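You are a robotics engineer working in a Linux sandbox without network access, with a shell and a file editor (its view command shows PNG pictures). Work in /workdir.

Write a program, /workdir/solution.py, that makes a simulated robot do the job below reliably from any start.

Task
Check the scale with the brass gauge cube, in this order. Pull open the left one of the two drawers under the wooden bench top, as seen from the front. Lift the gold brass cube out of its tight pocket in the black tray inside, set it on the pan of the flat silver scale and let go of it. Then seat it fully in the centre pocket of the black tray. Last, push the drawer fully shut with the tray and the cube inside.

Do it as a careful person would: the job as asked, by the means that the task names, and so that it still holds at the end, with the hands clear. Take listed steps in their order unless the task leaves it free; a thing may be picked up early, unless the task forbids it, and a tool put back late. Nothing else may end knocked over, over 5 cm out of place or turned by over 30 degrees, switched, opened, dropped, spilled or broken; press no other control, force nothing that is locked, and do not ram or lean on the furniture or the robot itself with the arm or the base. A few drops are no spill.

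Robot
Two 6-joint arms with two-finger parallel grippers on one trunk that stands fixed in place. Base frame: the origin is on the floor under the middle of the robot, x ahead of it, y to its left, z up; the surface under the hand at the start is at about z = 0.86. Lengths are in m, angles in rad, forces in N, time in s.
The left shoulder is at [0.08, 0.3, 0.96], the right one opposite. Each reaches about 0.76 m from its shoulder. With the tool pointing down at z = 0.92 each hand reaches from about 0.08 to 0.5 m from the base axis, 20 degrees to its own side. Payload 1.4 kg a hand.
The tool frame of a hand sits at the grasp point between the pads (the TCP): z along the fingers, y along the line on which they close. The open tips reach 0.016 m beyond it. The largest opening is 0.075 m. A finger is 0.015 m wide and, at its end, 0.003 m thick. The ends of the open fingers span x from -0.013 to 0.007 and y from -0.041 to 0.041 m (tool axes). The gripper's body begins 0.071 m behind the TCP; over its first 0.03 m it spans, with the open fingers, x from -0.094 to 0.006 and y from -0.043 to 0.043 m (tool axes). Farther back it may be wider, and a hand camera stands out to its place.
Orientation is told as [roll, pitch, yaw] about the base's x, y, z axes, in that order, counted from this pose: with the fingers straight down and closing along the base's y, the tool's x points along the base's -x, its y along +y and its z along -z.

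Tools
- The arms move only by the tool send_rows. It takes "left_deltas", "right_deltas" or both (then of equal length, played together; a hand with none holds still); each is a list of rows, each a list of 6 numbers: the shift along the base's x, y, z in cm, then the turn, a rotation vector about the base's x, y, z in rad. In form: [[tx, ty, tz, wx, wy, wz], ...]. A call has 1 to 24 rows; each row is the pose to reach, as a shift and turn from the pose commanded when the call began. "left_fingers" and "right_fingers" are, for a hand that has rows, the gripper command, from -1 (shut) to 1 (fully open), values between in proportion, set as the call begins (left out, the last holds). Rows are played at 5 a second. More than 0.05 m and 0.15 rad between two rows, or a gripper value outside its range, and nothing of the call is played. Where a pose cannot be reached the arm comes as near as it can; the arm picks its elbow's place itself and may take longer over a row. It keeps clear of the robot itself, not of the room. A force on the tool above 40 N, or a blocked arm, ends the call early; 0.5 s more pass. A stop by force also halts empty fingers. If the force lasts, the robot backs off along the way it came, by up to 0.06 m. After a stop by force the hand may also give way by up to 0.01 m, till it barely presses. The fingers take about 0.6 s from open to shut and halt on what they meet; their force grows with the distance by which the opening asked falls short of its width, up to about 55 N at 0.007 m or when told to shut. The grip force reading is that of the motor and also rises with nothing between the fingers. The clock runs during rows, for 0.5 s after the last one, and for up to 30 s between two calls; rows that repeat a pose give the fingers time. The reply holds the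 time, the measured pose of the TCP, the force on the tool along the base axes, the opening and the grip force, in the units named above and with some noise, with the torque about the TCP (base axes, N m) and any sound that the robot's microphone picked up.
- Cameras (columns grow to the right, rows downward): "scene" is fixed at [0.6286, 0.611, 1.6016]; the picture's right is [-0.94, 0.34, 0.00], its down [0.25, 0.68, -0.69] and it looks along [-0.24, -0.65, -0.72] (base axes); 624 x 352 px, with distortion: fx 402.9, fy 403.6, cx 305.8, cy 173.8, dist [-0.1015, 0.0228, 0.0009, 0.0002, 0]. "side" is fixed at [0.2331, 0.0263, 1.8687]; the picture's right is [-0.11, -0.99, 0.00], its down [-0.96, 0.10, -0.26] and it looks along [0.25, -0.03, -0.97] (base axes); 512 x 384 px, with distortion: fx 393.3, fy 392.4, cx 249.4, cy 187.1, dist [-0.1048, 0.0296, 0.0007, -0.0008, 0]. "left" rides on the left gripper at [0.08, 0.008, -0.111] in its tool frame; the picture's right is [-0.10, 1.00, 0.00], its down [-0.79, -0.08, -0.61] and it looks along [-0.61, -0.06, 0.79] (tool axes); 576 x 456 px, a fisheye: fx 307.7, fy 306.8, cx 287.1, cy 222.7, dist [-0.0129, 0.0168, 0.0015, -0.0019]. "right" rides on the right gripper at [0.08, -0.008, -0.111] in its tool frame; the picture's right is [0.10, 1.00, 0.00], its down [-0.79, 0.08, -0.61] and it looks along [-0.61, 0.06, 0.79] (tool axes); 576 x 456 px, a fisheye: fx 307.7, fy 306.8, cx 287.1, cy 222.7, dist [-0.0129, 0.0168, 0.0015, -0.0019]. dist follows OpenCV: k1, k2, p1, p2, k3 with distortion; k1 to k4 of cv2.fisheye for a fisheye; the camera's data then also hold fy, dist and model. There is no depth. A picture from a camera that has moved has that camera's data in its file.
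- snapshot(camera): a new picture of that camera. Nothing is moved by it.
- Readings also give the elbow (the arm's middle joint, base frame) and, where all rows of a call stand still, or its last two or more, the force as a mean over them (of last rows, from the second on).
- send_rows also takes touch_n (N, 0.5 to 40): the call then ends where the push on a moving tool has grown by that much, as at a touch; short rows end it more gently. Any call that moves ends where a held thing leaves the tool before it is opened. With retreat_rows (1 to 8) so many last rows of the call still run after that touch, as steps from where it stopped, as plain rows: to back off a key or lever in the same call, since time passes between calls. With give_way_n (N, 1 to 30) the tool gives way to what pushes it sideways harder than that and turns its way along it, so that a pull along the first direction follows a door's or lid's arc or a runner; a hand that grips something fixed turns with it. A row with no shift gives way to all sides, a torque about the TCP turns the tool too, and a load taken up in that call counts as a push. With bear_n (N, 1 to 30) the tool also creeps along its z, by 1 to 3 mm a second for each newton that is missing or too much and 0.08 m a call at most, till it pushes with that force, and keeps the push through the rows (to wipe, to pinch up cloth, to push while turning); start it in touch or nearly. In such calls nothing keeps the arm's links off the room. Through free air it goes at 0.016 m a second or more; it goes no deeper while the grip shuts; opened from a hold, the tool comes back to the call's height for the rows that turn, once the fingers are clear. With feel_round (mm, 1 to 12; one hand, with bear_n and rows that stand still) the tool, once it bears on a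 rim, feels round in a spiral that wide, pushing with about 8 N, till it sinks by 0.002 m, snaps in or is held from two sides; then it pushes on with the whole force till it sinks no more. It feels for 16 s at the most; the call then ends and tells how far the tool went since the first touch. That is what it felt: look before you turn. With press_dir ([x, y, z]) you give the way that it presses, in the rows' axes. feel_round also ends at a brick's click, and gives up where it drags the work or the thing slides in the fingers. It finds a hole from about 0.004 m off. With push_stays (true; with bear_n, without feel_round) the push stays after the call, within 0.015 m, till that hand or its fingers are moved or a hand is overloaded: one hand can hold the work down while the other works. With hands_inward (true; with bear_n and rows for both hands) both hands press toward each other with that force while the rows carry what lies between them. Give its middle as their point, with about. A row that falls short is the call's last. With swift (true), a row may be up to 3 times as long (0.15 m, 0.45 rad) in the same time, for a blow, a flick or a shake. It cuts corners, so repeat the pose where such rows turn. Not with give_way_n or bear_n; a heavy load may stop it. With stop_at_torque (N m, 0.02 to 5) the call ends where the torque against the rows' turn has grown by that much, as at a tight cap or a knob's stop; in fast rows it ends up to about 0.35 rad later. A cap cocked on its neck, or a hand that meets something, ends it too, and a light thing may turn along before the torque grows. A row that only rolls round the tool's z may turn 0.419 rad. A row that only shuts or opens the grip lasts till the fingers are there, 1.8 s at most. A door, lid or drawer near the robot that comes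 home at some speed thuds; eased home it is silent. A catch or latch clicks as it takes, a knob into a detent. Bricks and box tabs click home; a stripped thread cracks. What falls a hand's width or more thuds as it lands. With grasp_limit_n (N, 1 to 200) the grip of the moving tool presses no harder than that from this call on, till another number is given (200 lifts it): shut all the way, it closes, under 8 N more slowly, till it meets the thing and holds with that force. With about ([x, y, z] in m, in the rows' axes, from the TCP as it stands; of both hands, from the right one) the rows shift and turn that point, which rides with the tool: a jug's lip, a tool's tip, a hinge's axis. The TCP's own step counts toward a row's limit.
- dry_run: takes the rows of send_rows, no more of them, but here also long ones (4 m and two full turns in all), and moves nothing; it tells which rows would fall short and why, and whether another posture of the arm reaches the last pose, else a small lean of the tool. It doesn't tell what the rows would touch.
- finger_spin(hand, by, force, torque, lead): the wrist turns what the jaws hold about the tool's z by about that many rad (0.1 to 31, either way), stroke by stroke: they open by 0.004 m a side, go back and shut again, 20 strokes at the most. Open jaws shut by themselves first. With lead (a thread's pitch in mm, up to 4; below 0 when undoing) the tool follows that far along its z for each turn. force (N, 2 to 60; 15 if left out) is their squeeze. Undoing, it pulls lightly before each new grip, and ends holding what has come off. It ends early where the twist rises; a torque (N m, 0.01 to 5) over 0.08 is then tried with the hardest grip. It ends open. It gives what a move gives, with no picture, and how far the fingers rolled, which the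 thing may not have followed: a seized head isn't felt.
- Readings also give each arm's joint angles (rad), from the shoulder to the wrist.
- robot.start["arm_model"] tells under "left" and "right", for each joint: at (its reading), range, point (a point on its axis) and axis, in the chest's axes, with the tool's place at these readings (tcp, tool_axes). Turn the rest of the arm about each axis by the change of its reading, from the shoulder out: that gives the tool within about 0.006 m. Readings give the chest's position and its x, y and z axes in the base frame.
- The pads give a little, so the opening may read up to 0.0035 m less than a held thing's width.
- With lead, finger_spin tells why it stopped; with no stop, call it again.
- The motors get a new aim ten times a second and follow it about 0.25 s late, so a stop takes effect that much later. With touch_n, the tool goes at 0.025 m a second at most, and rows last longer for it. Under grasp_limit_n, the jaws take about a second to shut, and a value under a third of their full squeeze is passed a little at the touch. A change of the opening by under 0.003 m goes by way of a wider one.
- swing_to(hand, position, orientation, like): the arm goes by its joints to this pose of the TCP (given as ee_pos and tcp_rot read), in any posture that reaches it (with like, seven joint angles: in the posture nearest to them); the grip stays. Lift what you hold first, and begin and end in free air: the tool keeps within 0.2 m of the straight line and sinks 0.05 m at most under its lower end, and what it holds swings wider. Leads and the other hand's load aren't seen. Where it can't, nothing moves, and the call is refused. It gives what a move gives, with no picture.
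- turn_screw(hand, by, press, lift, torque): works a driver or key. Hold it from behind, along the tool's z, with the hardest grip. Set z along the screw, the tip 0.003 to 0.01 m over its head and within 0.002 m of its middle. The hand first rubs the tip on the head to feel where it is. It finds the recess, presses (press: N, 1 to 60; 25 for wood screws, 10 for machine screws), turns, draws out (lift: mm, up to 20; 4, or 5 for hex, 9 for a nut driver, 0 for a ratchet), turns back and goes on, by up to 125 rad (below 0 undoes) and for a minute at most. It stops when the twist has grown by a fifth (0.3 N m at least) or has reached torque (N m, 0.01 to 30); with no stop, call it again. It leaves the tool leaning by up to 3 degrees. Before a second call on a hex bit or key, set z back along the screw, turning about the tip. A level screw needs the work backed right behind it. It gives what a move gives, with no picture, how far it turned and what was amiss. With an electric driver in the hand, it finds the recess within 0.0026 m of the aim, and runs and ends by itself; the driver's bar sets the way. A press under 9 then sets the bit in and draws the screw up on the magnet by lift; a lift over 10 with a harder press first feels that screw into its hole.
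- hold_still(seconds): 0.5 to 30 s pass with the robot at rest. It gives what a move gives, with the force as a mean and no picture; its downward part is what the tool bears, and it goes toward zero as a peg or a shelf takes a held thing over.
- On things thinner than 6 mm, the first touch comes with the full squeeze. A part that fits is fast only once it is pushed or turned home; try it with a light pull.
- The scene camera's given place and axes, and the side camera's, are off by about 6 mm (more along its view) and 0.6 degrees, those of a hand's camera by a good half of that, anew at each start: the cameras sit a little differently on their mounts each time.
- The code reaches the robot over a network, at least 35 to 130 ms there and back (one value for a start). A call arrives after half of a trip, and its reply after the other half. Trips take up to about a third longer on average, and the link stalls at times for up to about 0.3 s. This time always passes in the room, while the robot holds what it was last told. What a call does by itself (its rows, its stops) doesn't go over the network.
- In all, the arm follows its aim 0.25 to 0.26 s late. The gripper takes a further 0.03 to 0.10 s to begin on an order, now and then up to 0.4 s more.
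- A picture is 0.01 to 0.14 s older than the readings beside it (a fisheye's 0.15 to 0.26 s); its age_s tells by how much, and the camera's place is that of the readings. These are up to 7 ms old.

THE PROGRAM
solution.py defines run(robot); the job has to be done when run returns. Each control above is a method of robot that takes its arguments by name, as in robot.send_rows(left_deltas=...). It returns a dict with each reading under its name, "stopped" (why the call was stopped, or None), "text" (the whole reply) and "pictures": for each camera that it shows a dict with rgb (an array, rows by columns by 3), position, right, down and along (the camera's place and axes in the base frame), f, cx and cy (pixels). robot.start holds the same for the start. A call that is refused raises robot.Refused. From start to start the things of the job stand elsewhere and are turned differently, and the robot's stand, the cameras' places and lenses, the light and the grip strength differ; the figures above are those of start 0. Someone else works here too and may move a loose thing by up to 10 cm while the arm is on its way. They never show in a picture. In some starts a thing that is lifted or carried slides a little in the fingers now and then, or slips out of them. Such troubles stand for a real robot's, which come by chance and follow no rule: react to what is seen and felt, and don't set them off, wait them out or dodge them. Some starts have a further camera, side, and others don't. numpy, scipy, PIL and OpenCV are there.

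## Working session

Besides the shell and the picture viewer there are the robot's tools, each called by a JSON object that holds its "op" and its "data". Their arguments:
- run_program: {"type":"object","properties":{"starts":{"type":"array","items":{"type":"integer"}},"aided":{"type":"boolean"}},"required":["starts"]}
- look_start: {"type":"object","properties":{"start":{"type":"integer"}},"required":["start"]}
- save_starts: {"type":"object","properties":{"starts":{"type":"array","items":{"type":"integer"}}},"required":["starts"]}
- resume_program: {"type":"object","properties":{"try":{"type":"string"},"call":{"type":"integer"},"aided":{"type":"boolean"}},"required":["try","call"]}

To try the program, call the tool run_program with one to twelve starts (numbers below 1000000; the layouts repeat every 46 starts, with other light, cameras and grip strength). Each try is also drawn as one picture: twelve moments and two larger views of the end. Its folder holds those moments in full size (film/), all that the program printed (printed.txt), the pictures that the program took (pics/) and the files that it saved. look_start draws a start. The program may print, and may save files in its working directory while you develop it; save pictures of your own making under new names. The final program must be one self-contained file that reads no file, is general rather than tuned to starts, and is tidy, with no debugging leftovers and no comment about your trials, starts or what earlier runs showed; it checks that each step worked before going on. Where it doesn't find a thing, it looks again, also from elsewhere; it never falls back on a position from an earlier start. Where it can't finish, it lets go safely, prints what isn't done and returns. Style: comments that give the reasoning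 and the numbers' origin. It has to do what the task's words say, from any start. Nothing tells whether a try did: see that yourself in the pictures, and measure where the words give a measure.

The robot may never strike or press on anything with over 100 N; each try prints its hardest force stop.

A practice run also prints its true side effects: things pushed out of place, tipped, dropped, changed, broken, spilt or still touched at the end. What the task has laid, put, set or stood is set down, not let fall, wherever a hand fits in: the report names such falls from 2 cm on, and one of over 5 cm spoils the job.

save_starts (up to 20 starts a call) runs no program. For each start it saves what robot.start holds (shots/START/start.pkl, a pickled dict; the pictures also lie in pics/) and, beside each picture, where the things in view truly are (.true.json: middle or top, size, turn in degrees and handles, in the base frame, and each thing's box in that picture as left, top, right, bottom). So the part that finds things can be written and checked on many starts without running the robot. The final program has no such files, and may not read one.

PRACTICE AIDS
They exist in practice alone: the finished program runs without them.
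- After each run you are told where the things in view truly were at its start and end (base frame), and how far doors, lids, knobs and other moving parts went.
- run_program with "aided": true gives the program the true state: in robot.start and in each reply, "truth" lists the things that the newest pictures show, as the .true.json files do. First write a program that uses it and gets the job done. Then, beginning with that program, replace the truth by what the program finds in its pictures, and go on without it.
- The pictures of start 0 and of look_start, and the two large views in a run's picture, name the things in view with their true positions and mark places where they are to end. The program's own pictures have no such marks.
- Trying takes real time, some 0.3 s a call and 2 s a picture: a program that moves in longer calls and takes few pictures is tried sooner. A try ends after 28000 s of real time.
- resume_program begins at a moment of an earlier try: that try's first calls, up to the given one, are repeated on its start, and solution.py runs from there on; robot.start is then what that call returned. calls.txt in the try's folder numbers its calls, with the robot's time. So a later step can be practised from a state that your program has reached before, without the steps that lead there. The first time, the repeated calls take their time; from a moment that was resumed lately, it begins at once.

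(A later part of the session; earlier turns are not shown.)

```bash
cd /workdir && cat src/60_motion.py src/70_plan.py src/72_transfer.py
```

```text
# ---------------------------------------------------------------------------
# Moving
# ---------------------------------------------------------------------------

FULL_GAP = 0.075


class Trouble(Exception):
    """A step did not work out; its caller may look again and retry."""


def backing(R):
    """The way to back off from work: halfway between upward and along the fingers."""
    return unit(UP - R[..., 2])


class Arm:
    """One arm.  Its pose and aim, and the goals of its moves, are in terms of its readings.
    The tool truly lies some millimetres and some degrees off those: the first is taken up
    in where this arm places the bench, and the second in its lean."""

    def __init__(self, robot, side, room):
        self.robot, self.side, self.room = robot, side, room
        self.bench = upright((2, 0, 0))  # out of reach, until it is found
        self.lean = np.eye(3)
        self.heard_click = False
        self.read(robot.start)
        self.aim = self.pose
        picture = robot.start["pictures"][side]
        self.mount = self.camera_pose(picture).inverse() @ self.pose
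        # Folded up at its own side, it is out of the other arm's way.
        self.rest = Pose(np.array([0.24, 0.44 * SIGN[side], 1.1]),
                         pointing(0.65 * SIGN[side], 35 * DEG))
        self.random = np.random.default_rng(0)
        room.arms.append(self)

    @staticmethod
    def camera_pose(picture):
        axes = np.array([picture[name] for name in ("right", "down", "along")], float)
        return Pose(np.array(picture["position"], float), turn(turn_vector(axes.T)))

    def read(self, reply):
        R = Rotation.from_euler("xyz", reply[self.side + "_tcp_rot"]).as_matrix() @ TOOL_DOWN
        self.pose = Pose(np.array(reply[self.side + "_ee_pos"], float), R)
        self.gap = reply[self.side + "_finger_gap"]

    @property
    def joints(self):
        return joints_for(self.side, *self.pose)[0]

    @property
    def other(self):
        return next(arm for arm in self.room.arms if arm is not self)

    def bounds(self):
        middles, radii = balls(self.side, self.joints, self.gap, self.lean)
        return (middles - radii[:, None]).min(0), (middles + radii[:, None]).max(0)

    @property
    def tool(self):
        """The tool's true pose in the bench's frame."""
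        return Pose(self.bench.local(self.pose.p), (self.lean @ self.bench.R).T @ self.pose.R)

    def reading(self, tool):
        """What the readings say when the tool has this pose in the bench's frame."""
        return Pose(self.bench.place(tool.p), self.lean @ self.bench.R @ tool.R)

    def adopt(self, tool):
        """Take the tool to have this pose in the bench's frame just now."""
        self.bench = self.bench.shifted(self.pose.p - self.bench.place(tool.p))
        self.lean = self.pose.R @ (self.bench.R @ tool.R).T

    def look(self):
        """A picture from the hand, told in the bench's frame."""
        time.sleep(0.4)  # a picture is up to 0.26 s old, and the arm has only just stopped
        picture = self.robot.snapshot(camera=self.side)["pictures"][self.side]
        self.pose = self.camera_pose(picture) @ self.mount
        view = View(picture, self.pose, self.gap)
        view.refer_to(self.pose @ self.tool.inverse())
        return view

    def within_reach(self, pose):
        joints, room = joints_for(self.side, *pose)
        if room > 0.02:
            return pose
        low = JOINT_LOW + [0.02, 0.02, 0.12, 0.02, 0.02, 0.02]  # never a dead straight elbow
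        straighter = max(low[2] - joints[2], 0)
        joints = joints - straighter / 2 * np.array([0, 1, 0, 1, 0, 0])
        return Pose(*chain(self.side, np.clip(joints, low, JOINT_HIGH - 0.02))[:2])

    def follow(self, poses, gap=None, **options):
        """Play poses, five a second.  Tells whether the arm got through them."""
        if gap is not None:
            options[self.side + "_fingers"] = float(np.clip(2 * gap / FULL_GAP - 1, -1, 1))
        for first in range(0, len(poses), 24):
            part = poses[first:first + 24]
            rows = [np.r_[100 * (p - self.aim.p), turn_vector(R @ self.aim.R.T)].tolist()
                    for p, R in part]
            try:
                reply = self.robot.send_rows(**{self.side + "_deltas": rows}, **options)
            except self.robot.Refused as refusal:
                raise Trouble(f"a move was refused ({refusal})") from None
            self.read(reply)
            self.heard_click |= "click" in reply["text"]
            if reply["stopped"] or "out of reach" in reply["text"]:
                self.aim = self.pose  # the command now lies about where the tool got to
                return False
            self.aim = part[-1]
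        return True

    def line(self, *goals, step=0.02, **options):
        """Command straight ways through goals, in rows of at most step (m) and 0.12 rad."""
        poses = [self.aim]
        for goal in map(self.within_reach, goals):
            start = poses[-1]
            shift, spin = goal.p - start.p, turn_vector(goal.R @ start.R.T)
            count = 1 + int(max(np.linalg.norm(shift) / step, np.linalg.norm(spin) / 0.12))
            poses += [Pose(start.p + share * shift, turn(share * spin) @ start.R)
                      for share in np.arange(1, count + 1) / count]
        return self.follow(poses[1:], **options)

    def grip(self, gap, rows=4, **options):
        self.follow([self.aim] * rows, gap, **options)

    def press(self, way, force, within=0.1):
        """Creep along way, by this much at most, until the tool bears on something with this
        force and stands still."""
        start = self.pose.p
        while (self.pose.p - start) @ way < within:
            before = self.pose.p
            self.follow([self.aim] * 6, bear_n=force, press_dir=way.tolist())
            self.aim = self.pose
            if (self.pose.p - before) @ way < 0.0015:
                return
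        raise Trouble(f"the {self.side} hand met nothing where it pressed")

    def lift(self, by):
        """Rise by at least so much; the first centimetre of command may only undo friction."""
        goal = self.pose.shifted((by + 0.002) * UP)
        for _ in range(5):
            self.nudge(Pose(np.r_[goal.p[:2], max(goal.p[2], self.pose.p[2] + 0.005)], goal.R), 0.005)
            if self.pose.p[2] > goal.p[2] - 0.002:
                break

    def withdraw(self, by):
        self.nudge(self.pose.shifted(by * backing(self.pose.R)))

    def hover(self, goal):
        """Come to rest exactly over goal.  The height is left as it comes after the first
        move, since each reversal of the heavy joints also throws the tool sideways."""
        self.nudge(goal, 0.007)
        for _ in range(3):
            if np.linalg.norm((goal.p - self.pose.p)[:2]) < 0.0006:
                break
            self.nudge(Pose(np.r_[goal.p[:2], self.pose.p[2]], self.pose.R))

    def nudge(self, goal, step=0.01, **options):
        """Move by what is missing to goal.  Friction and sag hold the tool off its command;
        that lead is kept, up to 0.02 m and 0.1 rad, which also bounds any push."""
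        lead, twist = self.aim.p - self.pose.p, turn_vector(self.aim.R @ self.pose.R.T)
        lead *= min(1, 0.02 / max(np.linalg.norm(lead), 1e-9))
        twist *= min(1, 0.1 / max(np.linalg.norm(twist), 1e-9))
        return self.line(Pose(goal.p + lead, turn(twist) @ goal.R), step=step, **options)

    def haul(self, goal):
        """Draw a load on to goal, letting the command lead by as much as that takes, and
        then ease off, so that the hand does not spring away when it lets go."""
        for _ in range(3):
            missing = goal - self.pose.p
            if np.linalg.norm(missing) < 0.005 or not self.line(self.aim.shifted(missing)):
                break
        self.line(self.aim.shifted((self.pose.p - self.aim.p) * [0.7, 0.7, 0]))

    def settle(self, goal, tolerance=0.002, rounds=3, **options):
        for _ in range(rounds):
            if not self.nudge(goal, **options):
                return False
            if np.linalg.norm(goal.p - self.pose.p) < tolerance:
                break
        return True

    def route(self, goal, gap, loaded):
        """Joint angles at the corners of a short way to goal that keeps off the obstacles:
        two corners between its ends are drawn at random, ever nearer the best so far."""
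        start, (end, room) = joints_for(self.side, *self.aim)[0], joints_for(self.side, *goal)
        if room < -0.2:
            raise Trouble(f"a place is out of the {self.side} arm's reach")
        end = joints_for(self.side, *self.within_reach(goal))[0]
        best = np.linspace(start, end, 4)
        for spread in (0, 0.5, 0.3, 0.2, 0.1, 0.05):
            ways = np.tile(best, (150 if spread else 1, 1, 1))
            ways[1:, 1:3] = np.clip(ways[1:, 1:3] + spread * (
                self.random.normal(size=(len(ways) - 1, 1, 6))
                + 0.6 * self.random.normal(size=(len(ways) - 1, 2, 6))),
                JOINT_LOW + [0.1, 0.1, 0.3, 0.1, 0.1, 0.1], JOINT_HIGH - 0.1)
            joints = np.concatenate([np.linspace(ways[:, i], ways[:, i + 1], 12, axis=1)
                                     for i in range(3)], 1)
            P = chain(self.side, joints)[0]
            steps = (np.linalg.norm(np.diff(P, axis=1), axis=-1)
                     + 0.1 * np.linalg.norm(np.diff(joints, axis=1), axis=-1))
            middles, radii = balls(self.side, joints, gap, self.lean)
            clear = np.minimum(self.room.clearance(self, joints, gap),
                               (distance(middles, [self.other.bounds()]) - radii).min(-1))
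            # The readings may be 0.02 m off, so coming within 0.05 m begins to cost.
            toll = 1 + (np.maximum(0.05 - clear, 0) / 0.01) ** 2 + 200 * (clear < 0)
            if loaded:  # carry low, and over a surface
                toll += 300 * self.room.overhang(self.bench.local(P)) + 10 * np.maximum(
                    P[..., 2] - SCALE_TOP, 0)
            choice = np.argmin(np.sum(steps * (toll[:, 1:] + toll[:, :-1]), 1))
            best, clear = ways[choice], clear[choice]
            if not spread and not loaded and clear.min() > 0.045:
                break
        if clear.min() < min(clear[0], clear[-1], 0.015) - 0.01:
            raise Trouble(f"the {self.side} arm finds no free way")
        return best

    def swing(self, corners_, step, gap=None):
        """Go through joint angles in rows of at most step (m) and 0.13 rad."""
        fine = np.vstack([np.linspace(a, b, 200) for a, b in zip(corners_, corners_[1:])])
        P, R, _ = chain(self.side, fine)
        turns = np.linalg.norm(turn_vector(R[1:] @ np.swapaxes(R[:-1], 1, 2)), axis=-1)
        rows = np.cumsum(np.maximum(np.linalg.norm(np.diff(P, axis=0), axis=-1) / step,
                                    turns / 0.13))
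        picks = np.searchsorted(rows, np.linspace(0, rows[-1], int(rows[-1]) + 2)[1:-1]) + 1
        return self.follow([Pose(P[i], R[i]) for i in [*picks, -1]], gap)

    def travel(self, goal, gap=None, loaded=False):
        """Go to goal round the obstacles."""
        if np.linalg.norm(self.aim.p - self.pose.p) > 0.02:
            self.aim = self.pose  # pressing has moved the command by an untold amount
        for _ in range(3):
            way = self.route(goal, max(self.gap, gap or 0), loaded)
            if self.swing(way, 0.025 if loaded else 0.04, gap):
                return
            if loaded and self.gap < CUBE / 2:
                raise Trouble("the cube has slipped out of the fingers")
        raise Trouble(f"the {self.side} arm was stopped on its way")

    @property
    def parked(self):
        return np.linalg.norm(self.aim.p - self.rest.p) < 0.02

    def park(self):
        if not self.parked:
            self.travel(self.rest)


# ---------------------------------------------------------------------------
# Choosing tool poses, in the bench's frame
# ---------------------------------------------------------------------------

EYE = np.array([0.08, 0.0, -0.111])     # a hand's camera in its tool's frame
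SIGHT = np.array([-0.31, 0.0, 0.951])   # the middle of its view that the gripper leaves free
HANDLE_GAP = 0.05
OUT_OF_THE_QUESTION = 1000              # as a cost


def vantage(arm, target, range_, tilt):
    """The cost of a tool pose, and that pose, from which the arm's camera sees target from
    about range_ away with the fingers near this tilt."""
    toward = np.arctan2(*(target - arm.bench.local(SHOULDER[arm.side]))[1::-1])
    headings, tilts, ranges = np.array(list(itertools.product(
        toward + np.arange(-60, 61, 15) * DEG, np.arange(0, 61, 5) * DEG, (1, 1.15, 1.3, 1.5)))).T
    R = pointing(headings, tilts)
    P = target - (range_ * ranges)[:, None] * (R @ SIGHT) - R @ EYE
    joints, room = joints_for(arm.side, *arm.reading(Pose(P, R)))
    clear = arm.room.clearance(arm, joints, FULL_GAP)
    cost = (abs(tilts - tilt) + 0.3 * abs(wrapped(headings)) + ranges
            + 10 * np.maximum(0.25 - room, 0) + 100 * np.maximum(0.05 - clear, 0))
    best = np.argmin(cost)
    return cost[best], Pose(P[best], R[best])


def plan_pull(arm):
    """The arm's best way to draw the handle out: (merit, tool poses).
    The jaws close on the bar from above and below, nearly level to pass under the top,
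    and pivot down about it on the way so that the wrist stays off the trunk."""
    out = np.arange(0, widest_opening(arm.bench) + 0.005, 0.01)
    options = np.array(list(itertools.product(
        (-90, 90), range(-40, 41, 10), (70, 78, 86), (10, 20, 30, 45, 60), (-0.02, 0, 0.02))))
    roll, swivel, first, last = options.T[:4, :, None] * DEG
    aside = options[:, 4:]
    tilt = first + (last - first) * np.clip((out - 0.03) / 0.35, 0, 1)
    R = pointing(0, tilt) @ about(2, roll) @ about(1, swivel)
    P = np.stack(np.broadcast_arrays(0.003 - out, aside, HANDLE_HEIGHT), -1)
    joints, room = joints_for(arm.side, *arm.reading(Pose(P, R)))
    before = joints_for(arm.side, *arm.reading(Pose(P[:, 0] - 0.1 * R[:, 0, :, 2], R[:, 0])))[1]
    usable = np.flatnonzero((room[:, 0] > 0) & (before > 0.1))
    if not len(usable):
        return -np.inf, []
    joints, room = joints[usable], room[usable]
    free = arm.room.clearance(arm, joints, 0.012, True, out) > 0.008
    count = np.cumprod(free & ((room > 0.15) | (out < 0.03)), 1).sum(1)
    under_top = arm.room.clearance(arm, joints[:, 0], HANDLE_GAP, True, 0.0)
    merit = (0.01 * count + 3 * np.minimum(under_top, 0.02) + 0.2 * np.minimum(room[:, 0], 0.3)
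             - (0.05 * abs(swivel) + 0.5 * abs(aside) + 0.02 * (first - last))[usable, 0])
    best = np.argmax(merit)
    return merit[best], [Pose(p, r) for p, r in zip(P[usable[best]], R[usable[best]])][:count[best]]


def strain(arm, P, R, gap, opening=None):
    """What it costs to work at tool poses near obstacles or joint limits.
    The balls overstate the arm, and a grip a few millimetres short still holds, so a
    slightly negative clearance or room is dear but not ruled out."""
    joints, room = joints_for(arm.side, *arm.reading(Pose(P, R)))
    clear, usable = np.full(room.shape, -0.01), room > -0.12
    if opening is not None:
        opening = np.broadcast_to(opening, room.shape)[usable]
    if usable.any():
        clear[usable] = arm.room.clearance(arm, joints[usable], gap, True, opening)
    shortfalls = ((0.03 - clear) / 0.01, (0.008 - clear) / 0.002, (0.3 - room) / 0.1, -room / 0.02)
    return sum(np.maximum(s, 0) ** 2 for s in shortfalls) + OUT_OF_THE_QUESTION * (clear < -0.006)


def best_way(costs, P, R):
    best = np.argmin(costs)
    return costs[best], [Pose(p, r) for p, r in zip(*(
        np.broadcast_to(a, P.shape[:2] + a.shape[2:])[best] for a in (P, R)))]


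def plan_slide(arm, to):
    """The arm's best way to move the drawer by its rim, where the handle is too near the
    trunk: (cost, tool poses, the first and the last above the rim)."""
    out = np.r_[arm.room.opening, np.linspace(arm.room.opening, to, 5), to]
    rise = np.array([0.05, 0, 0, 0, 0, 0, 0.05]) - 0.012
    grips = [(x, side * (DRAWER_HALF_WIDTH + 0.005), WALL_TOP, heading, tilt)
             for x in np.arange(0.1, 0.36, 0.02) for side in (1, -1) for heading in (0, 180)
             for tilt in (0, 15, 30, 45)]
    grips += [((PANEL_FRONT + PANEL_BACK) / 2, y, PANEL_TOP, heading, tilt)
              for y in np.arange(-0.28, 0.29, 0.04) for heading in (-90, 90) for tilt in (0, 15, 30)]
    grips = np.array(grips)[:, None]
    P = grips[..., :3] - out[:, None] * FORWARD + rise[:, None] * UP
    R = pointing(grips[..., 3] * DEG, grips[..., 4] * DEG)
    return best_way(strain(arm, P, R, FULL_GAP, out).max(1) + grips[:, 0, 4] / 60, P, R)


def plan_push(arm, opening):
    """The arm's best way to push the drawer shut with its closed fingertips, beside the
    handle: (cost, tool poses, the first two in front of the panel).
    The fingers start steep, between the trunk and the panel, and end flat, under the top."""
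    out = np.r_[opening + 0.03, opening + 0.03, np.linspace(opening, 0, 12)]
    options = np.array(list(itertools.product(
        (-90, 0, 90), (-30, 0, 30), (5, 20, 40, 60), (60, 75), (-0.3, -0.21, -0.12, 0.12, 0.21, 0.3))))
    roll, heading, first, last = options.T[:4, :, None] * DEG
    R = pointing(heading, last + (first - last) * np.minimum(out / opening, 1)) @ about(2, roll)
    tips = np.stack(np.broadcast_arrays(PANEL_FRONT - out, options[:, 4:], 0.775), -1)
    tips[:, 0, 2] += 0.07
    P = tips - R @ [0, 0, 0.016]
    costs = strain(arm, P, R, 0.0, np.minimum(out - 0.02, opening))
    return best_way(costs.max(1) + costs.mean(1) + (abs(heading) + 0.5 * (last - first))[:, 0], P, R)


# Carrying the cube.  The arms reach the pan only with the fingers tilted, often further
# than there is room for in the drawer.  A cube set down somewhat aslant rocks flat when
# let go; where that is not enough, it rests on the drawer's floor for a new grip.

TILTS = np.arange(-8, 69, 4) * DEG
WORK_GAP = 0.046                        # 0.01 m to spare on either side of the cube
HOLD = np.array([-0.003, 0.0, 0.006])   # the middle of the pads' ends, in the tool's frame
STAND_OFF = 0.11                        # a hand first looks from here: its reading may be 0.04 m off
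TIP_RISE = 0.008                        # of the fingertips over the cube's foot


def gripping(middle, heading, tilt):
    """Tool places and axes for a grip on a standing cube."""
    R = pointing(heading, tilt)
    below = np.asarray(0.01 * (np.cos(tilt) + abs(np.sin(tilt))))  # lowest tip, from HOLD
    return middle - R @ HOLD + UP * (below[..., None] + TIP_RISE - CUBE / 2), R


def grip_tilt(held):
    """The fingers' tilt at which a cube with this pose in the tool's frame is upright."""
    return np.arctan2(-held.R[0, 2], -held.R[2, 2])


class Sites:
    """Poses (bench frame) at which the cube may stand, with the cost of each, and the
    effort of a grip there by [arm, site, face, tilt]."""

    def __init__(self, room, cubes, costs=0.0, exact=False):
        self.cubes, self.exact = cubes, exact
        self.costs = costs + np.zeros(len(cubes))
        self.headings = np.array([cube.yaw for cube in cubes])[:, None] + np.arange(4) * np.pi / 2
        P, R = gripping(np.array([cube.p for cube in cubes])[:, None, None],
                        self.headings[..., None], TILTS)
        self.effort = np.array([np.max([strain(arm, P + back * backing(R), R, WORK_GAP)
                                        for back in (0, 0.035, 0.07, STAND_OFF)], 0) for arm in room.arms])
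        # The more the fingers tilt, the flatter the camera looks and the worse it judges range.
        self.effort += (np.maximum(TILTS, 0) / ((20 if exact else 60) * DEG)) ** 2

    def setting(self, arm, held):
        """The cost, by [site, face, tilt], of setting down a cube gripped at tilt held."""
        aslant = abs(TILTS - held)
        return (self.effort[arm] + self.costs[:, None, None] + (aslant / (12 * DEG)) ** 2
                + OUT_OF_THE_QUESTION * (aslant > (2.01 if self.exact else 29) * DEG))

    def taking(self, onward):
        """The cost, by [arm, site, face, tilt], of taking the cube on to one of onward."""
        later = [[min(sites.setting(arm, held).min() for sites in onward) for held in TILTS]
                 for arm in range(2)]
        return self.effort + np.array(later)[:, None, None]

    def leading_to(self, onward):
        self.costs = self.costs + self.taking(onward).min((0, 2, 3))
        return self


def pocket(tray):
    """The pose of a cube seated in the tray's centre pocket."""
    return tray @ upright(UP * (CUBE / 2 - POCKET_DEPTH))


def resting_sites(room, random):
    """Spots on the drawer's floor, clear of its walls and of the tray."""
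    spots = random.uniform([PANEL_BACK - room.opening + 0.06, -DRAWER_HALF_WIDTH + 0.06, 0],
                           [BENCH_EDGE - 0.05, DRAWER_HALF_WIDTH - 0.06, 0], (150, 3))
    spots += UP * (DRAWER_FLOOR + CUBE / 2)
    apart = distance(room.tray.pose.local(spots), TRAY)
    chosen = np.argsort(abs(apart - 0.09) + random.uniform(0, 0.2, len(spots)) + (apart < 0.05))[:60]
    return Sites(room, [upright(spots[i], random.uniform(0, np.pi / 2)) for i in chosen],
                 2.5 + 3 * apart[chosen] + OUT_OF_THE_QUESTION * (apart[chosen] < 0.05))


def destinations(room, weighed):
    """Where the cube may go next, each site priced with all that has to follow it."""
    random = np.random.default_rng(0)
    rests = resting_sites(room, random)
    onward = [Sites(room, [pocket(room.tray.pose)], exact=True)]
    onward.append(copy.copy(rests).leading_to(onward))
    if weighed:
        return onward
    # The cube's middle stays 0.023 m inside the pan's edge, and nearer its middle is better.
    spots = np.array(list(itertools.product((-0.05, -0.035, -0.02, 0), (-0.04, -0.02, 0, 0.02, 0.04),
                                            np.arange(0, 90, 15) * DEG)))
    pan = Sites(room, [room.scale.pose @ upright(PAN_MIDDLE + [x, y, CUBE / 2], yaw)
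                       for x, y, yaw in spots], (spots[:, 0] ** 2 + spots[:, 1] ** 2) / 0.04 ** 2)
    onward = [pan.leading_to(onward)]
    return onward + [rests.leading_to(onward)]


def cheapest(costs):
    return np.unravel_index(np.argmin(costs), costs.shape)
```

```bash
cd /workdir && cat src/80_job.py src/90_run.py
```

```text
# ---------------------------------------------------------------------------
# The job
# ---------------------------------------------------------------------------

LEAST_HELD_GAP = 0.018   # the pads give 0.0035 m; under this the cube is not between them
LEAST_EYE_HEIGHT = 0.03  # over a surface; from lower down it is seen too flat to measure on


class Job:
    def __init__(self, robot):
        self.robot, self.room = robot, Room()
        self.arms = [Arm(robot, side, self.room) for side in SIGN]
        self.holder = None  # the arm that holds the cube
        self.held = None    # and the cube's pose in that tool's frame
        self.last_site = TRAY_TOP * UP  # where the cube was last seen or handled
        self.sunk = False   # whether it was felt to drop into the pocket

    def persist(self, step, tries):
        """Run a step until it reports success, getting clear after each setback."""
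        last = "it was not confirmed"
        for _ in range(tries):
            try:
                if step():
                    return
            except Trouble as trouble:
                last = trouble
                print(f"Setback: {trouble}.")
                self.get_clear()
        raise Trouble(last)

    def get_clear(self):
        if self.holder is not None and self.holder.gap < LEAST_HELD_GAP:
            self.holder = None
        self.room.cube = None
        for arm in self.arms:
            if not arm.parked and self.room.clearance(arm, arm.joints, arm.gap) < 0.03:
                if arm is not self.holder:
                    arm.grip(WORK_GAP)
                arm.withdraw(0.05)

    def let_go(self):
        """Put down what is held, right where it is, and fold the arms away."""
        arm = self.holder
        if arm is not None:
            arm.press(-UP, 3, 0.3)
            arm.grip(WORK_GAP, 6)
            self.holder = None
            arm.withdraw(0.08)
        for arm in self.arms:
            arm.park()

    # ----- Looking -----

    def look(self, arm):
        view = arm.look()
        if arm is self.holder:
            self.check_hold()
            self.follow_slip(view)
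            view.hide((view.tool @ self.held).place(corners([-CUBE / 2] * 3, [CUBE / 2] * 3)), 4)
        return view

    def follow_slip(self, view):
        """Note where the cube now sits in the fingers.  Its dark lower edge makes its range
        and its pivot between the pads uncertain, so only a marked change of these counts."""
        was = view.tool @ self.held
        cube = find_cube(view, was, 0.035, (DEG, 5 * DEG, DEG))
        if cube is None:
            return
        sight = unit(cube.p - view.eye)
        nearer = (was.p - cube.p) @ sight
        middle = cube.p + sight * nearer * (abs(nearer) < 0.005)
        turned = np.linalg.norm(turn_vector(was.R.T @ cube.R)) > 7 * DEG
        if turned or np.linalg.norm(middle - was.p) > 0.0007:
            self.held = view.tool.inverse() @ Pose(middle, cube.R if turned else was.R)

    def check_hold(self):
        if self.holder.gap < LEAST_HELD_GAP:
            self.holder = None
            raise Trouble("the cube has slipped out of the fingers")

    def spot_cube(self, view, guess, span, lean, doubt, yaws=(0,)):
        """The pose of the standing cube, if it shows within span of guess.
        doubt is how well the view's height is known."""
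        cube = find_cube(view, guess, span, lean, yaws)
        if cube is None:
            return None
        # Its range follows from its size and from the height it stands at: weigh the two.
        sight, error = unit(cube.p - view.eye), 0.02 * np.linalg.norm(cube.p - view.eye)
        above = cube.p[2] - CUBE / 2 - self.room.stand_near(guess.p).footing(cube.p)
        self.last_site = cube.p
        return cube.shifted(-sight * above * sight[2] / (sight[2] ** 2 + (doubt / error) ** 2))

    def locate(self, arm, view, stand, seen):
        """Note where the tray or the scale was seen, measured from the bench's own edges."""
        room, from_tool = self.room, view.tool.inverse() @ seen
        register_level(view, seen, stand.top)
        register_top(view)
        if stand is room.tray:
            # If the tray is elsewhere than it was, the whole drawer may have slid.
            slid = 0 if stand.pose is None else (view.tool @ from_tool).p[0] - stand.pose.p[0]
            room.opening = register_drawer(view, [room.opening, room.opening - slid])
        stand.put(view.tool @ from_tool)
        arm.adopt(view.tool)

    def survey(self, target, range_, tilt):
        """Look at target from some way off, with the better placed arm, for the tray or the
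        scale and for the cube."""
        room, stand = self.room, self.room.stand_near(target)
        (_, pose), arm = min(((vantage(arm, target, range_, tilt), arm)
                              for arm in ([self.holder] if self.holder else self.arms)),
                             key=lambda offer: offer[0][0] + 0.3 * offer[1].parked)
        arm.other.park()
        arm.travel(arm.reading(pose), None if self.holder else FULL_GAP, self.holder is not None)
        view = self.look(arm)
        seen = stand.find(view, upright([*target[:2], stand.top]), 0.3)
        if seen is not None:
            self.locate(arm, view, stand, seen)
        if self.holder is None and room.cube is None:
            room.cube = self.spot_cube(view, upright([*target[:2], stand.foot + CUBE / 2]), 0.45,
                                       (DEG, DEG, 15 * DEG), 0.02 if seen is None else 0.002, (0, 30, 60))

    def find_missing(self):
        """Look from one place after another until the tray, the scale and the cube are known."""
        room = self.room
        middle = (PANEL_BACK - room.opening) / 2 + 0.02
        scale = room.scale.pose.p[1] if room.scale.pose else -0.1
        lookouts = [((middle, -0.08, TRAY_TOP), 0.38, 10), ((0.13, scale, SCALE_TOP), 0.33, 35),
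                    ((middle, 0.15, TRAY_TOP), 0.38, 25), ((0.13, scale + 0.3, SCALE_TOP), 0.42, 40),
                    ((middle, -0.2, TRAY_TOP), 0.3, 0), ((0.13, scale - 0.3, SCALE_TOP), 0.42, 40),
                    ((0.02, -0.1, TRAY_TOP), 0.35, 45), ((0.02, 0.15, TRAY_TOP), 0.35, 45)]
        if room.stand_near(self.last_site) is room.scale:
            lookouts[:2] = lookouts[1::-1]
        for target, range_, tilt in lookouts:
            if room.stand_near(target).lost or not (room.cube or self.holder):
                self.survey(np.array(target), range_, tilt * DEG)
        for name, missing in (("tray", room.tray.lost), ("scale", room.scale.lost),
                              ("cube", not (room.cube or self.holder))):
            if missing:
                raise Trouble(f"the {name} does not show")

    def take_bearings(self, arm, near, arrived=False):
        """Look, at work near this place, and set the arm's reckoning right by the tray or the
        scale.  Gives the view, and how well its height is known."""
        view, stand = self.look(arm), self.room.stand_near(near)
        if view.eye[2] - stand.top < LEAST_EYE_HEIGHT:
            return view, 0.005
        seen = stand.find(view, stand.pose, 0.14 if arrived else 0)
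        if seen is None:
            if arrived and np.linalg.norm(near - stand.pose.p) < 0.1:
                stand.lost = True
                raise Trouble(f"the {stand.name} is not where it was")
            return view, 0.01
        bench = squared(seen, stand.pose) @ stand.pose.inverse()
        drift = bench.local(view.tool.p) - view.tool.p
        if np.linalg.norm(drift[:2]) > 0.025 or abs(bench.yaw) > 8 * DEG:  # too much for the readings
            self.locate(arm, view, stand, seen)
            raise Trouble(f"the {stand.name} has been moved")
        view.refer_to(bench)
        arm.adopt(view.tool)
        return view, 0.001

    # ----- The drawer -----

    def survey_bench(self):
        """Find the bench's front and, along it, the drawer next to its left end."""
        left = self.arms[0]
        bench = register_roughly(View(self.robot.snapshot(camera="scene")["pictures"]["scene"]))
        for arm in self.arms:
            if arm.pose.p[2] < 1:
                arm.line(arm.aim.shifted(0.12 * UP), step=0.04)
        for swivel in np.array([0, 25, -25, -50]) * DEG:
            heading = swivel + (bench.yaw if bench else 0)
            left.travel(left.within_reach(Pose(np.array([0.3, 0.3, 1.08]), pointing(heading, 45 * DEG))))
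            view = left.look()
            view.refer_to(view.tool @ left.pose.inverse() @ (bench or ORIGIN))
            # The fixed camera knows the front's line better than a hand's does.
            front = bench or register_roughly(view)
            if front and register_left_end(view) and register_handle(view, 0.12):
                handle = left.pose @ view.tool.inverse()
                for arm in self.arms:
                    arm.bench = front @ upright(front.local(handle.p) * LEFTWARD)
                return
        raise Trouble("the bench's left drawer does not show")

    def sight_handle(self, arm, span):
        """Set the arm's reckoning right by the drawer's front; gives the shift along that."""
        view, was = arm.look(), arm.tool
        if not (register_front(view) and register_handle(view, span)):
            raise Trouble("the handle does not show")
        arm.adopt(view.tool)
        return was.p[1] - view.tool.p[1]

    def face_handle(self):
        """Bring the better placed hand in front of the handle; gives it and its way out."""
        for _ in range(3):
            (_, way), arm = max(((plan_pull(arm), arm) for arm in self.arms), key=lambda x: x[0][0])
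            if not way:
                break
            arm.other.park()
            arm.travel(arm.reading(way[0].shifted(-0.1 * way[0].R[:, 2])), HANDLE_GAP)
            aside = self.sight_handle(arm, 0.15)
            arm.other.bench = arm.bench
            if abs(aside) < 0.03:
                return arm, way
        raise Trouble("the handle is out of reach")

    def open_drawer(self):
        room = self.room
        if room.opening > 0.02:  # left ajar by an earlier pull; the handle is found with it shut
            self.shut_drawer()
        self.survey_bench()
        arm, way = self.face_handle()
        inward, outward = way[0].R[:, 2], -arm.bench.R[:, 0]
        try:
            arm.settle(arm.reading(way[0].shifted(-0.05 * inward)), 0.004)
            self.sight_handle(arm, 0.012)
            arm.settle(arm.reading(way[0].shifted(-0.03 * inward)), 0.004)
            arm.settle(arm.reading(way[0]), 0.004, step=0.005)
            arm.grip(0, 8, grasp_limit_n=20)
            if not 0.007 < arm.gap < 0.02:  # the bar is 0.012 m thick
                raise Trouble("the fingers missed the handle")
            start = arm.pose.p
            arm.adopt(Pose(way[0].p, arm.tool.R))
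            arm.other.bench = arm.bench
            if arm.follow([arm.reading(pose) for pose in way[:2] + way[2:-2:2] + way[-2:]]):
                arm.haul(arm.pose.p + outward * (arm.tool.p[0] - way[-1].p[0]))
            # The soft wrist stretches, so the drawer trails the reading by about a centimetre.
            room.slide_to(max((arm.pose.p - start) @ outward - 0.01, 0))
            if arm.gap < 0.007 or room.opening < 0.2:
                raise Trouble("the drawer did not come out with the hand")
        finally:
            arm.grip(0.035)
            arm.line(arm.aim.shifted(-0.05 * arm.aim.R[:, 2]))
        return True

    def slide_drawer(self, to):
        """Move the open drawer by its rim."""
        room = self.room
        (cost, way), arm = min(((plan_slide(arm, to), arm) for arm in self.arms),
                               key=lambda x: x[0][0])
        if cost > OUT_OF_THE_QUESTION:
            raise Trouble("the drawer's rim is out of reach")
        arm.other.park()
        arm.travel(arm.reading(way[0]), FULL_GAP)
        try:
            arm.settle(arm.reading(way[1].shifted(-0.008 * UP)), 0.004)
            arm.grip(0, 8, grasp_limit_n=30)
            if not 0.002 < arm.gap < 0.025:  # the walls are 0.004 m thick, the panel 0.02 m
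                raise Trouble("the fingers missed the drawer's rim")
            start, inward = arm.pose.p, arm.bench.R[:, 0]
            arm.haul(start + (room.opening - to) * inward)
            room.slide_to(room.opening + (start - arm.pose.p) @ inward)
        finally:
            arm.grip(FULL_GAP)
            arm.line(arm.aim.shifted(0.06 * UP))

    def shut_drawer(self):
        room = self.room
        for opening in room.opening * np.linspace(1, 0.5, 6):
            # Reckon with the drawer standing 0.015 m further out than is thought.
            (cost, way), arm = min(((plan_push(arm, opening + 0.015), arm) for arm in self.arms),
                                   key=lambda x: x[0][0] + 0.3 * x[1].parked)
            if cost < 12:
                break
        else:
            raise Trouble("the drawer's front is out of reach")
        if opening < room.opening:
            self.slide_drawer(opening - 0.02)
        arm.other.park()
        inward, home = arm.bench.R[:, 0], way[-1]
        way[-1] = home.shifted(-0.03 * FORWARD)
        arm.travel(arm.reading(way[0]), 0.0)
        arm.heard_click = False
        arm.line(*map(arm.reading, way[1:]))
        # The last stretch goes by force, so that the drawer comes home without being rammed.
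        for force in (15, 25):
            if not arm.heard_click:
                arm.press(inward, force)
        room.slide_to(0.0 if arm.heard_click else max(home.p[0] - arm.tool.p[0], 0))
        arm.line(arm.pose.shifted(-0.1 * inward))
        if not arm.heard_click:
            raise Trouble("the drawer's catch was not heard to take")
        return True

    # ----- The cube -----

    def best_grip(self, weighed):
        """(cost, arm, heading, tilt) of the grip that suits what is to follow."""
        here = Sites(self.room, [self.room.cube])
        costs = here.taking(destinations(self.room, weighed))
        costs += np.reshape([0.3 * arm.parked for arm in self.arms], (2, 1, 1, 1))
        index, _, face, tilt = cheapest(costs)
        return costs.min(), self.arms[index], here.headings[0, face], TILTS[tilt]

    def make_room(self, weighed):
        """Move the drawer if the work is much easier at another opening."""
        room = self.room
        now, costs = room.opening, {}
        for opening in (now, widest_opening(self.arms[0].bench), now - 0.05, now - 0.1):
            room.slide_to(opening)
            costs[opening] = self.best_grip(weighed)[0] + 10 * (opening != now)
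        room.slide_to(now)
        best = min(costs, key=costs.get)
        if abs(best - now) > 0.015:
            self.slide_drawer(best)
            room.cube, room.tray.lost = None, True
            self.find_missing()

    def pick(self, weighed):
        room = self.room
        cost, arm, heading, tilt = self.best_grip(weighed)
        if cost > 30:
            self.make_room(weighed)
            cost, arm, heading, tilt = self.best_grip(weighed)
        if cost > OUT_OF_THE_QUESTION:
            raise Trouble("no grip on the cube is within reach")
        cube, room.cube = upright(room.cube.p, heading), None
        goal = Pose(*gripping(cube.p, heading, tilt))
        arm.other.park()
        arm.travel(arm.reading(goal.shifted(STAND_OFF * backing(goal.R))), WORK_GAP)
        for count, back in enumerate((0.06, 0.025, 0, 0, 0)):
            if arm.tool.place(EYE)[2] > cube.p[2] - CUBE / 2 + LEAST_EYE_HEIGHT:
                view, doubt = self.take_bearings(arm, cube.p, count == 0)
                # The closing jaws square up a cube that is somewhat turned, and flat views
                # tell its turn badly, so only the steeper ones may change the heading.
                steep = tilt < 38 * DEG
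                seen = self.spot_cube(view, cube, 0.05, (DEG, DEG, (12 if steep else 4) * DEG), doubt)
                if seen is None:
                    raise Trouble("the cube is not where it was")
                cube = upright(seen.p, seen.yaw if steep else heading)
                if abs(wrapped(cube.yaw - heading)) > 20 * DEG:
                    raise Trouble("the cube has been turned")
            goal = Pose(*gripping(cube.p, cube.yaw, tilt))
            goal = arm.reading(goal.shifted(back * backing(goal.R)))
            if not back and np.linalg.norm(goal.p - arm.pose.p) < 0.004:
                break
            if not arm.settle(goal, 0.003 + back / 10):
                raise Trouble("the hand was stopped on its way to the cube")
        arm.grip(0, 8, grasp_limit_n=40)
        if not LEAST_HELD_GAP < arm.gap < CUBE + 0.003:
            raise Trouble("the fingers did not close squarely on the cube")
        # Closing has squared the cube with the pads; its pivot between them is as it stood.
        held = arm.tool.inverse() @ cube
        self.holder, self.held = arm, Pose(held.p, pointing(0, grip_tilt(held)).T)
        arm.nudge(arm.pose.shifted(0.025 * UP), 0.005)  # straight up, out of its pocket
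        self.check_hold()
        arm.withdraw(0.045)
        self.look(arm)

    def carrying(self, cube):
        """The holder's reading at which the held cube has this pose."""
        return self.holder.reading(cube @ self.held.inverse())

    def set_down(self, weighed):
        """Set the held cube down at the best next site; tells whether that was its goal."""
        room, arm = self.room, self.holder
        onward = destinations(room, weighed)
        costs = [sites.setting(self.arms.index(arm), grip_tilt(self.held)) for sites in onward]
        choice = np.argmin([cost.min() for cost in costs])
        sites, (site, face, tilt) = onward[choice], cheapest(costs[choice])
        if costs[choice].min() > OUT_OF_THE_QUESTION:
            raise Trouble("no place to set the cube down is within reach")
        place = upright(sites.cubes[site].p, sites.headings[site, face])
        # Aslant, it touches with one lower edge, and rocks flat about that edge.
        slant = 0.0 if sites.exact else TILTS[tilt] - grip_tilt(self.held)
        touching = place @ pivoted(-CUBE / 2 * (np.sign(slant) * FORWARD + UP), about(1, -slant))
        back = backing((touching @ self.held.inverse()).R)
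        self.last_site = place.p
        arm.travel(self.carrying(touching.shifted(STAND_OFF * back)), loaded=True)
        self.take_bearings(arm, place.p, True)
        arm.settle(self.carrying(touching.shifted(0.05 * back)), 0.006)
        self.steer(touching, 0.02)
        if sites.exact:
            self.seat(place)
        else:
            self.steer(touching, 0.01)
            arm.press(-UP, 4)
        self.check_hold()
        arm.grip(WORK_GAP, 6)
        self.holder = None
        arm.withdraw(0.03)
        arm.withdraw(0.07)
        view, doubt = self.take_bearings(arm, place.p)
        lean = 6 * DEG if sites.exact else (DEG, DEG, 4 * DEG)
        room.cube = self.spot_cube(view, place, 0.025, lean, doubt)
        return choice == 0

    def steer(self, target, rise):
        """Bring the held cube over target by eye, at this height."""
        self.take_bearings(self.holder, target.p)
        self.holder.hover(self.carrying(target.shifted(rise * UP)))

    def seat(self, place):
        """Lower the held cube into the pocket, which leaves it 0.0015 m of play all round.
        It first touches the rim short of the pocket: that gives the cube's true range,
        and a height against which the 0.003 m drop into the pocket shows."""
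        arm = self.holder
        for attempt, ahead in enumerate((-0.01, 0, 0, -0.002, 0.002, 0, -0.003, 0.003)):
            target = place @ upright((ahead, 0, POCKET_DEPTH))
            for rise in (0.008, 0.004) if attempt else (0.008,):
                self.steer(target, rise)
            arm.press(-UP, 3)
            view, _ = self.take_bearings(arm, place.p)
            cube = view.tool @ self.held
            depth = target.p[2] - cube.p[2]
            self.sunk = attempt > 0 and depth > 0.6 * POCKET_DEPTH
            if self.sunk:
                break
            if attempt == 0:
                sight = unit(cube.p - view.eye)
                self.held = view.tool.inverse() @ cube.shifted(sight * depth / sight[2])
            arm.lift(0.008)

    def on_pan(self):
        cube = self.room.scale.pose.local(self.room.cube.p)
        return np.all(abs(cube - PAN_MIDDLE)[:2] < PAN_SIZE / 2 - CUBE / 2) and cube[2] > 0

    def seated(self):
        """Within the pocket's play (and 0.0007 m for the measurement), and not tipped on its
        rim, which would lean it by 7 degrees."""
        cube = self.room.tray.pose.inverse() @ self.room.cube
        level = self.sunk or np.arccos(min(cube.R[2, 2], 1)) < 4 * DEG
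        return level and np.all(abs(cube.p[:2]) < (POCKET_SIDE - CUBE) / 2 + 0.0007)

    def move_cube(self, weighed):
        """Take the cube one leg on, to the pan or, once it is weighed, to the centre pocket.
        Tells whether it is seen to stand there, with the hand clear."""
        self.find_missing()
        if self.holder is None:
            self.pick(weighed)
        if not self.set_down(weighed):
            return False
        self.find_missing()
        return self.seated() if weighed else self.on_pan()


def run(robot):
    job = Job(robot)
    steps = [("open the left drawer", job.open_drawer, 4),
             ("set the cube on the scale", lambda: job.move_cube(weighed=False), 12),
             ("seat the cube in the centre pocket", lambda: job.move_cube(weighed=True), 16),
             ("shut the drawer", job.shut_drawer, 3)]
    try:
        while steps:
            job.persist(*steps[0][1:])
            print(f"Done: {steps.pop(0)[0]}.")
    except Trouble as trouble:
        print(f"Not done, since {trouble}: " + "; ".join(step[0] for step in steps) + ".")
    try:
        job.let_go()
    except Trouble as trouble:
        print(f"The arms are not folded away: {trouble}.")
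```

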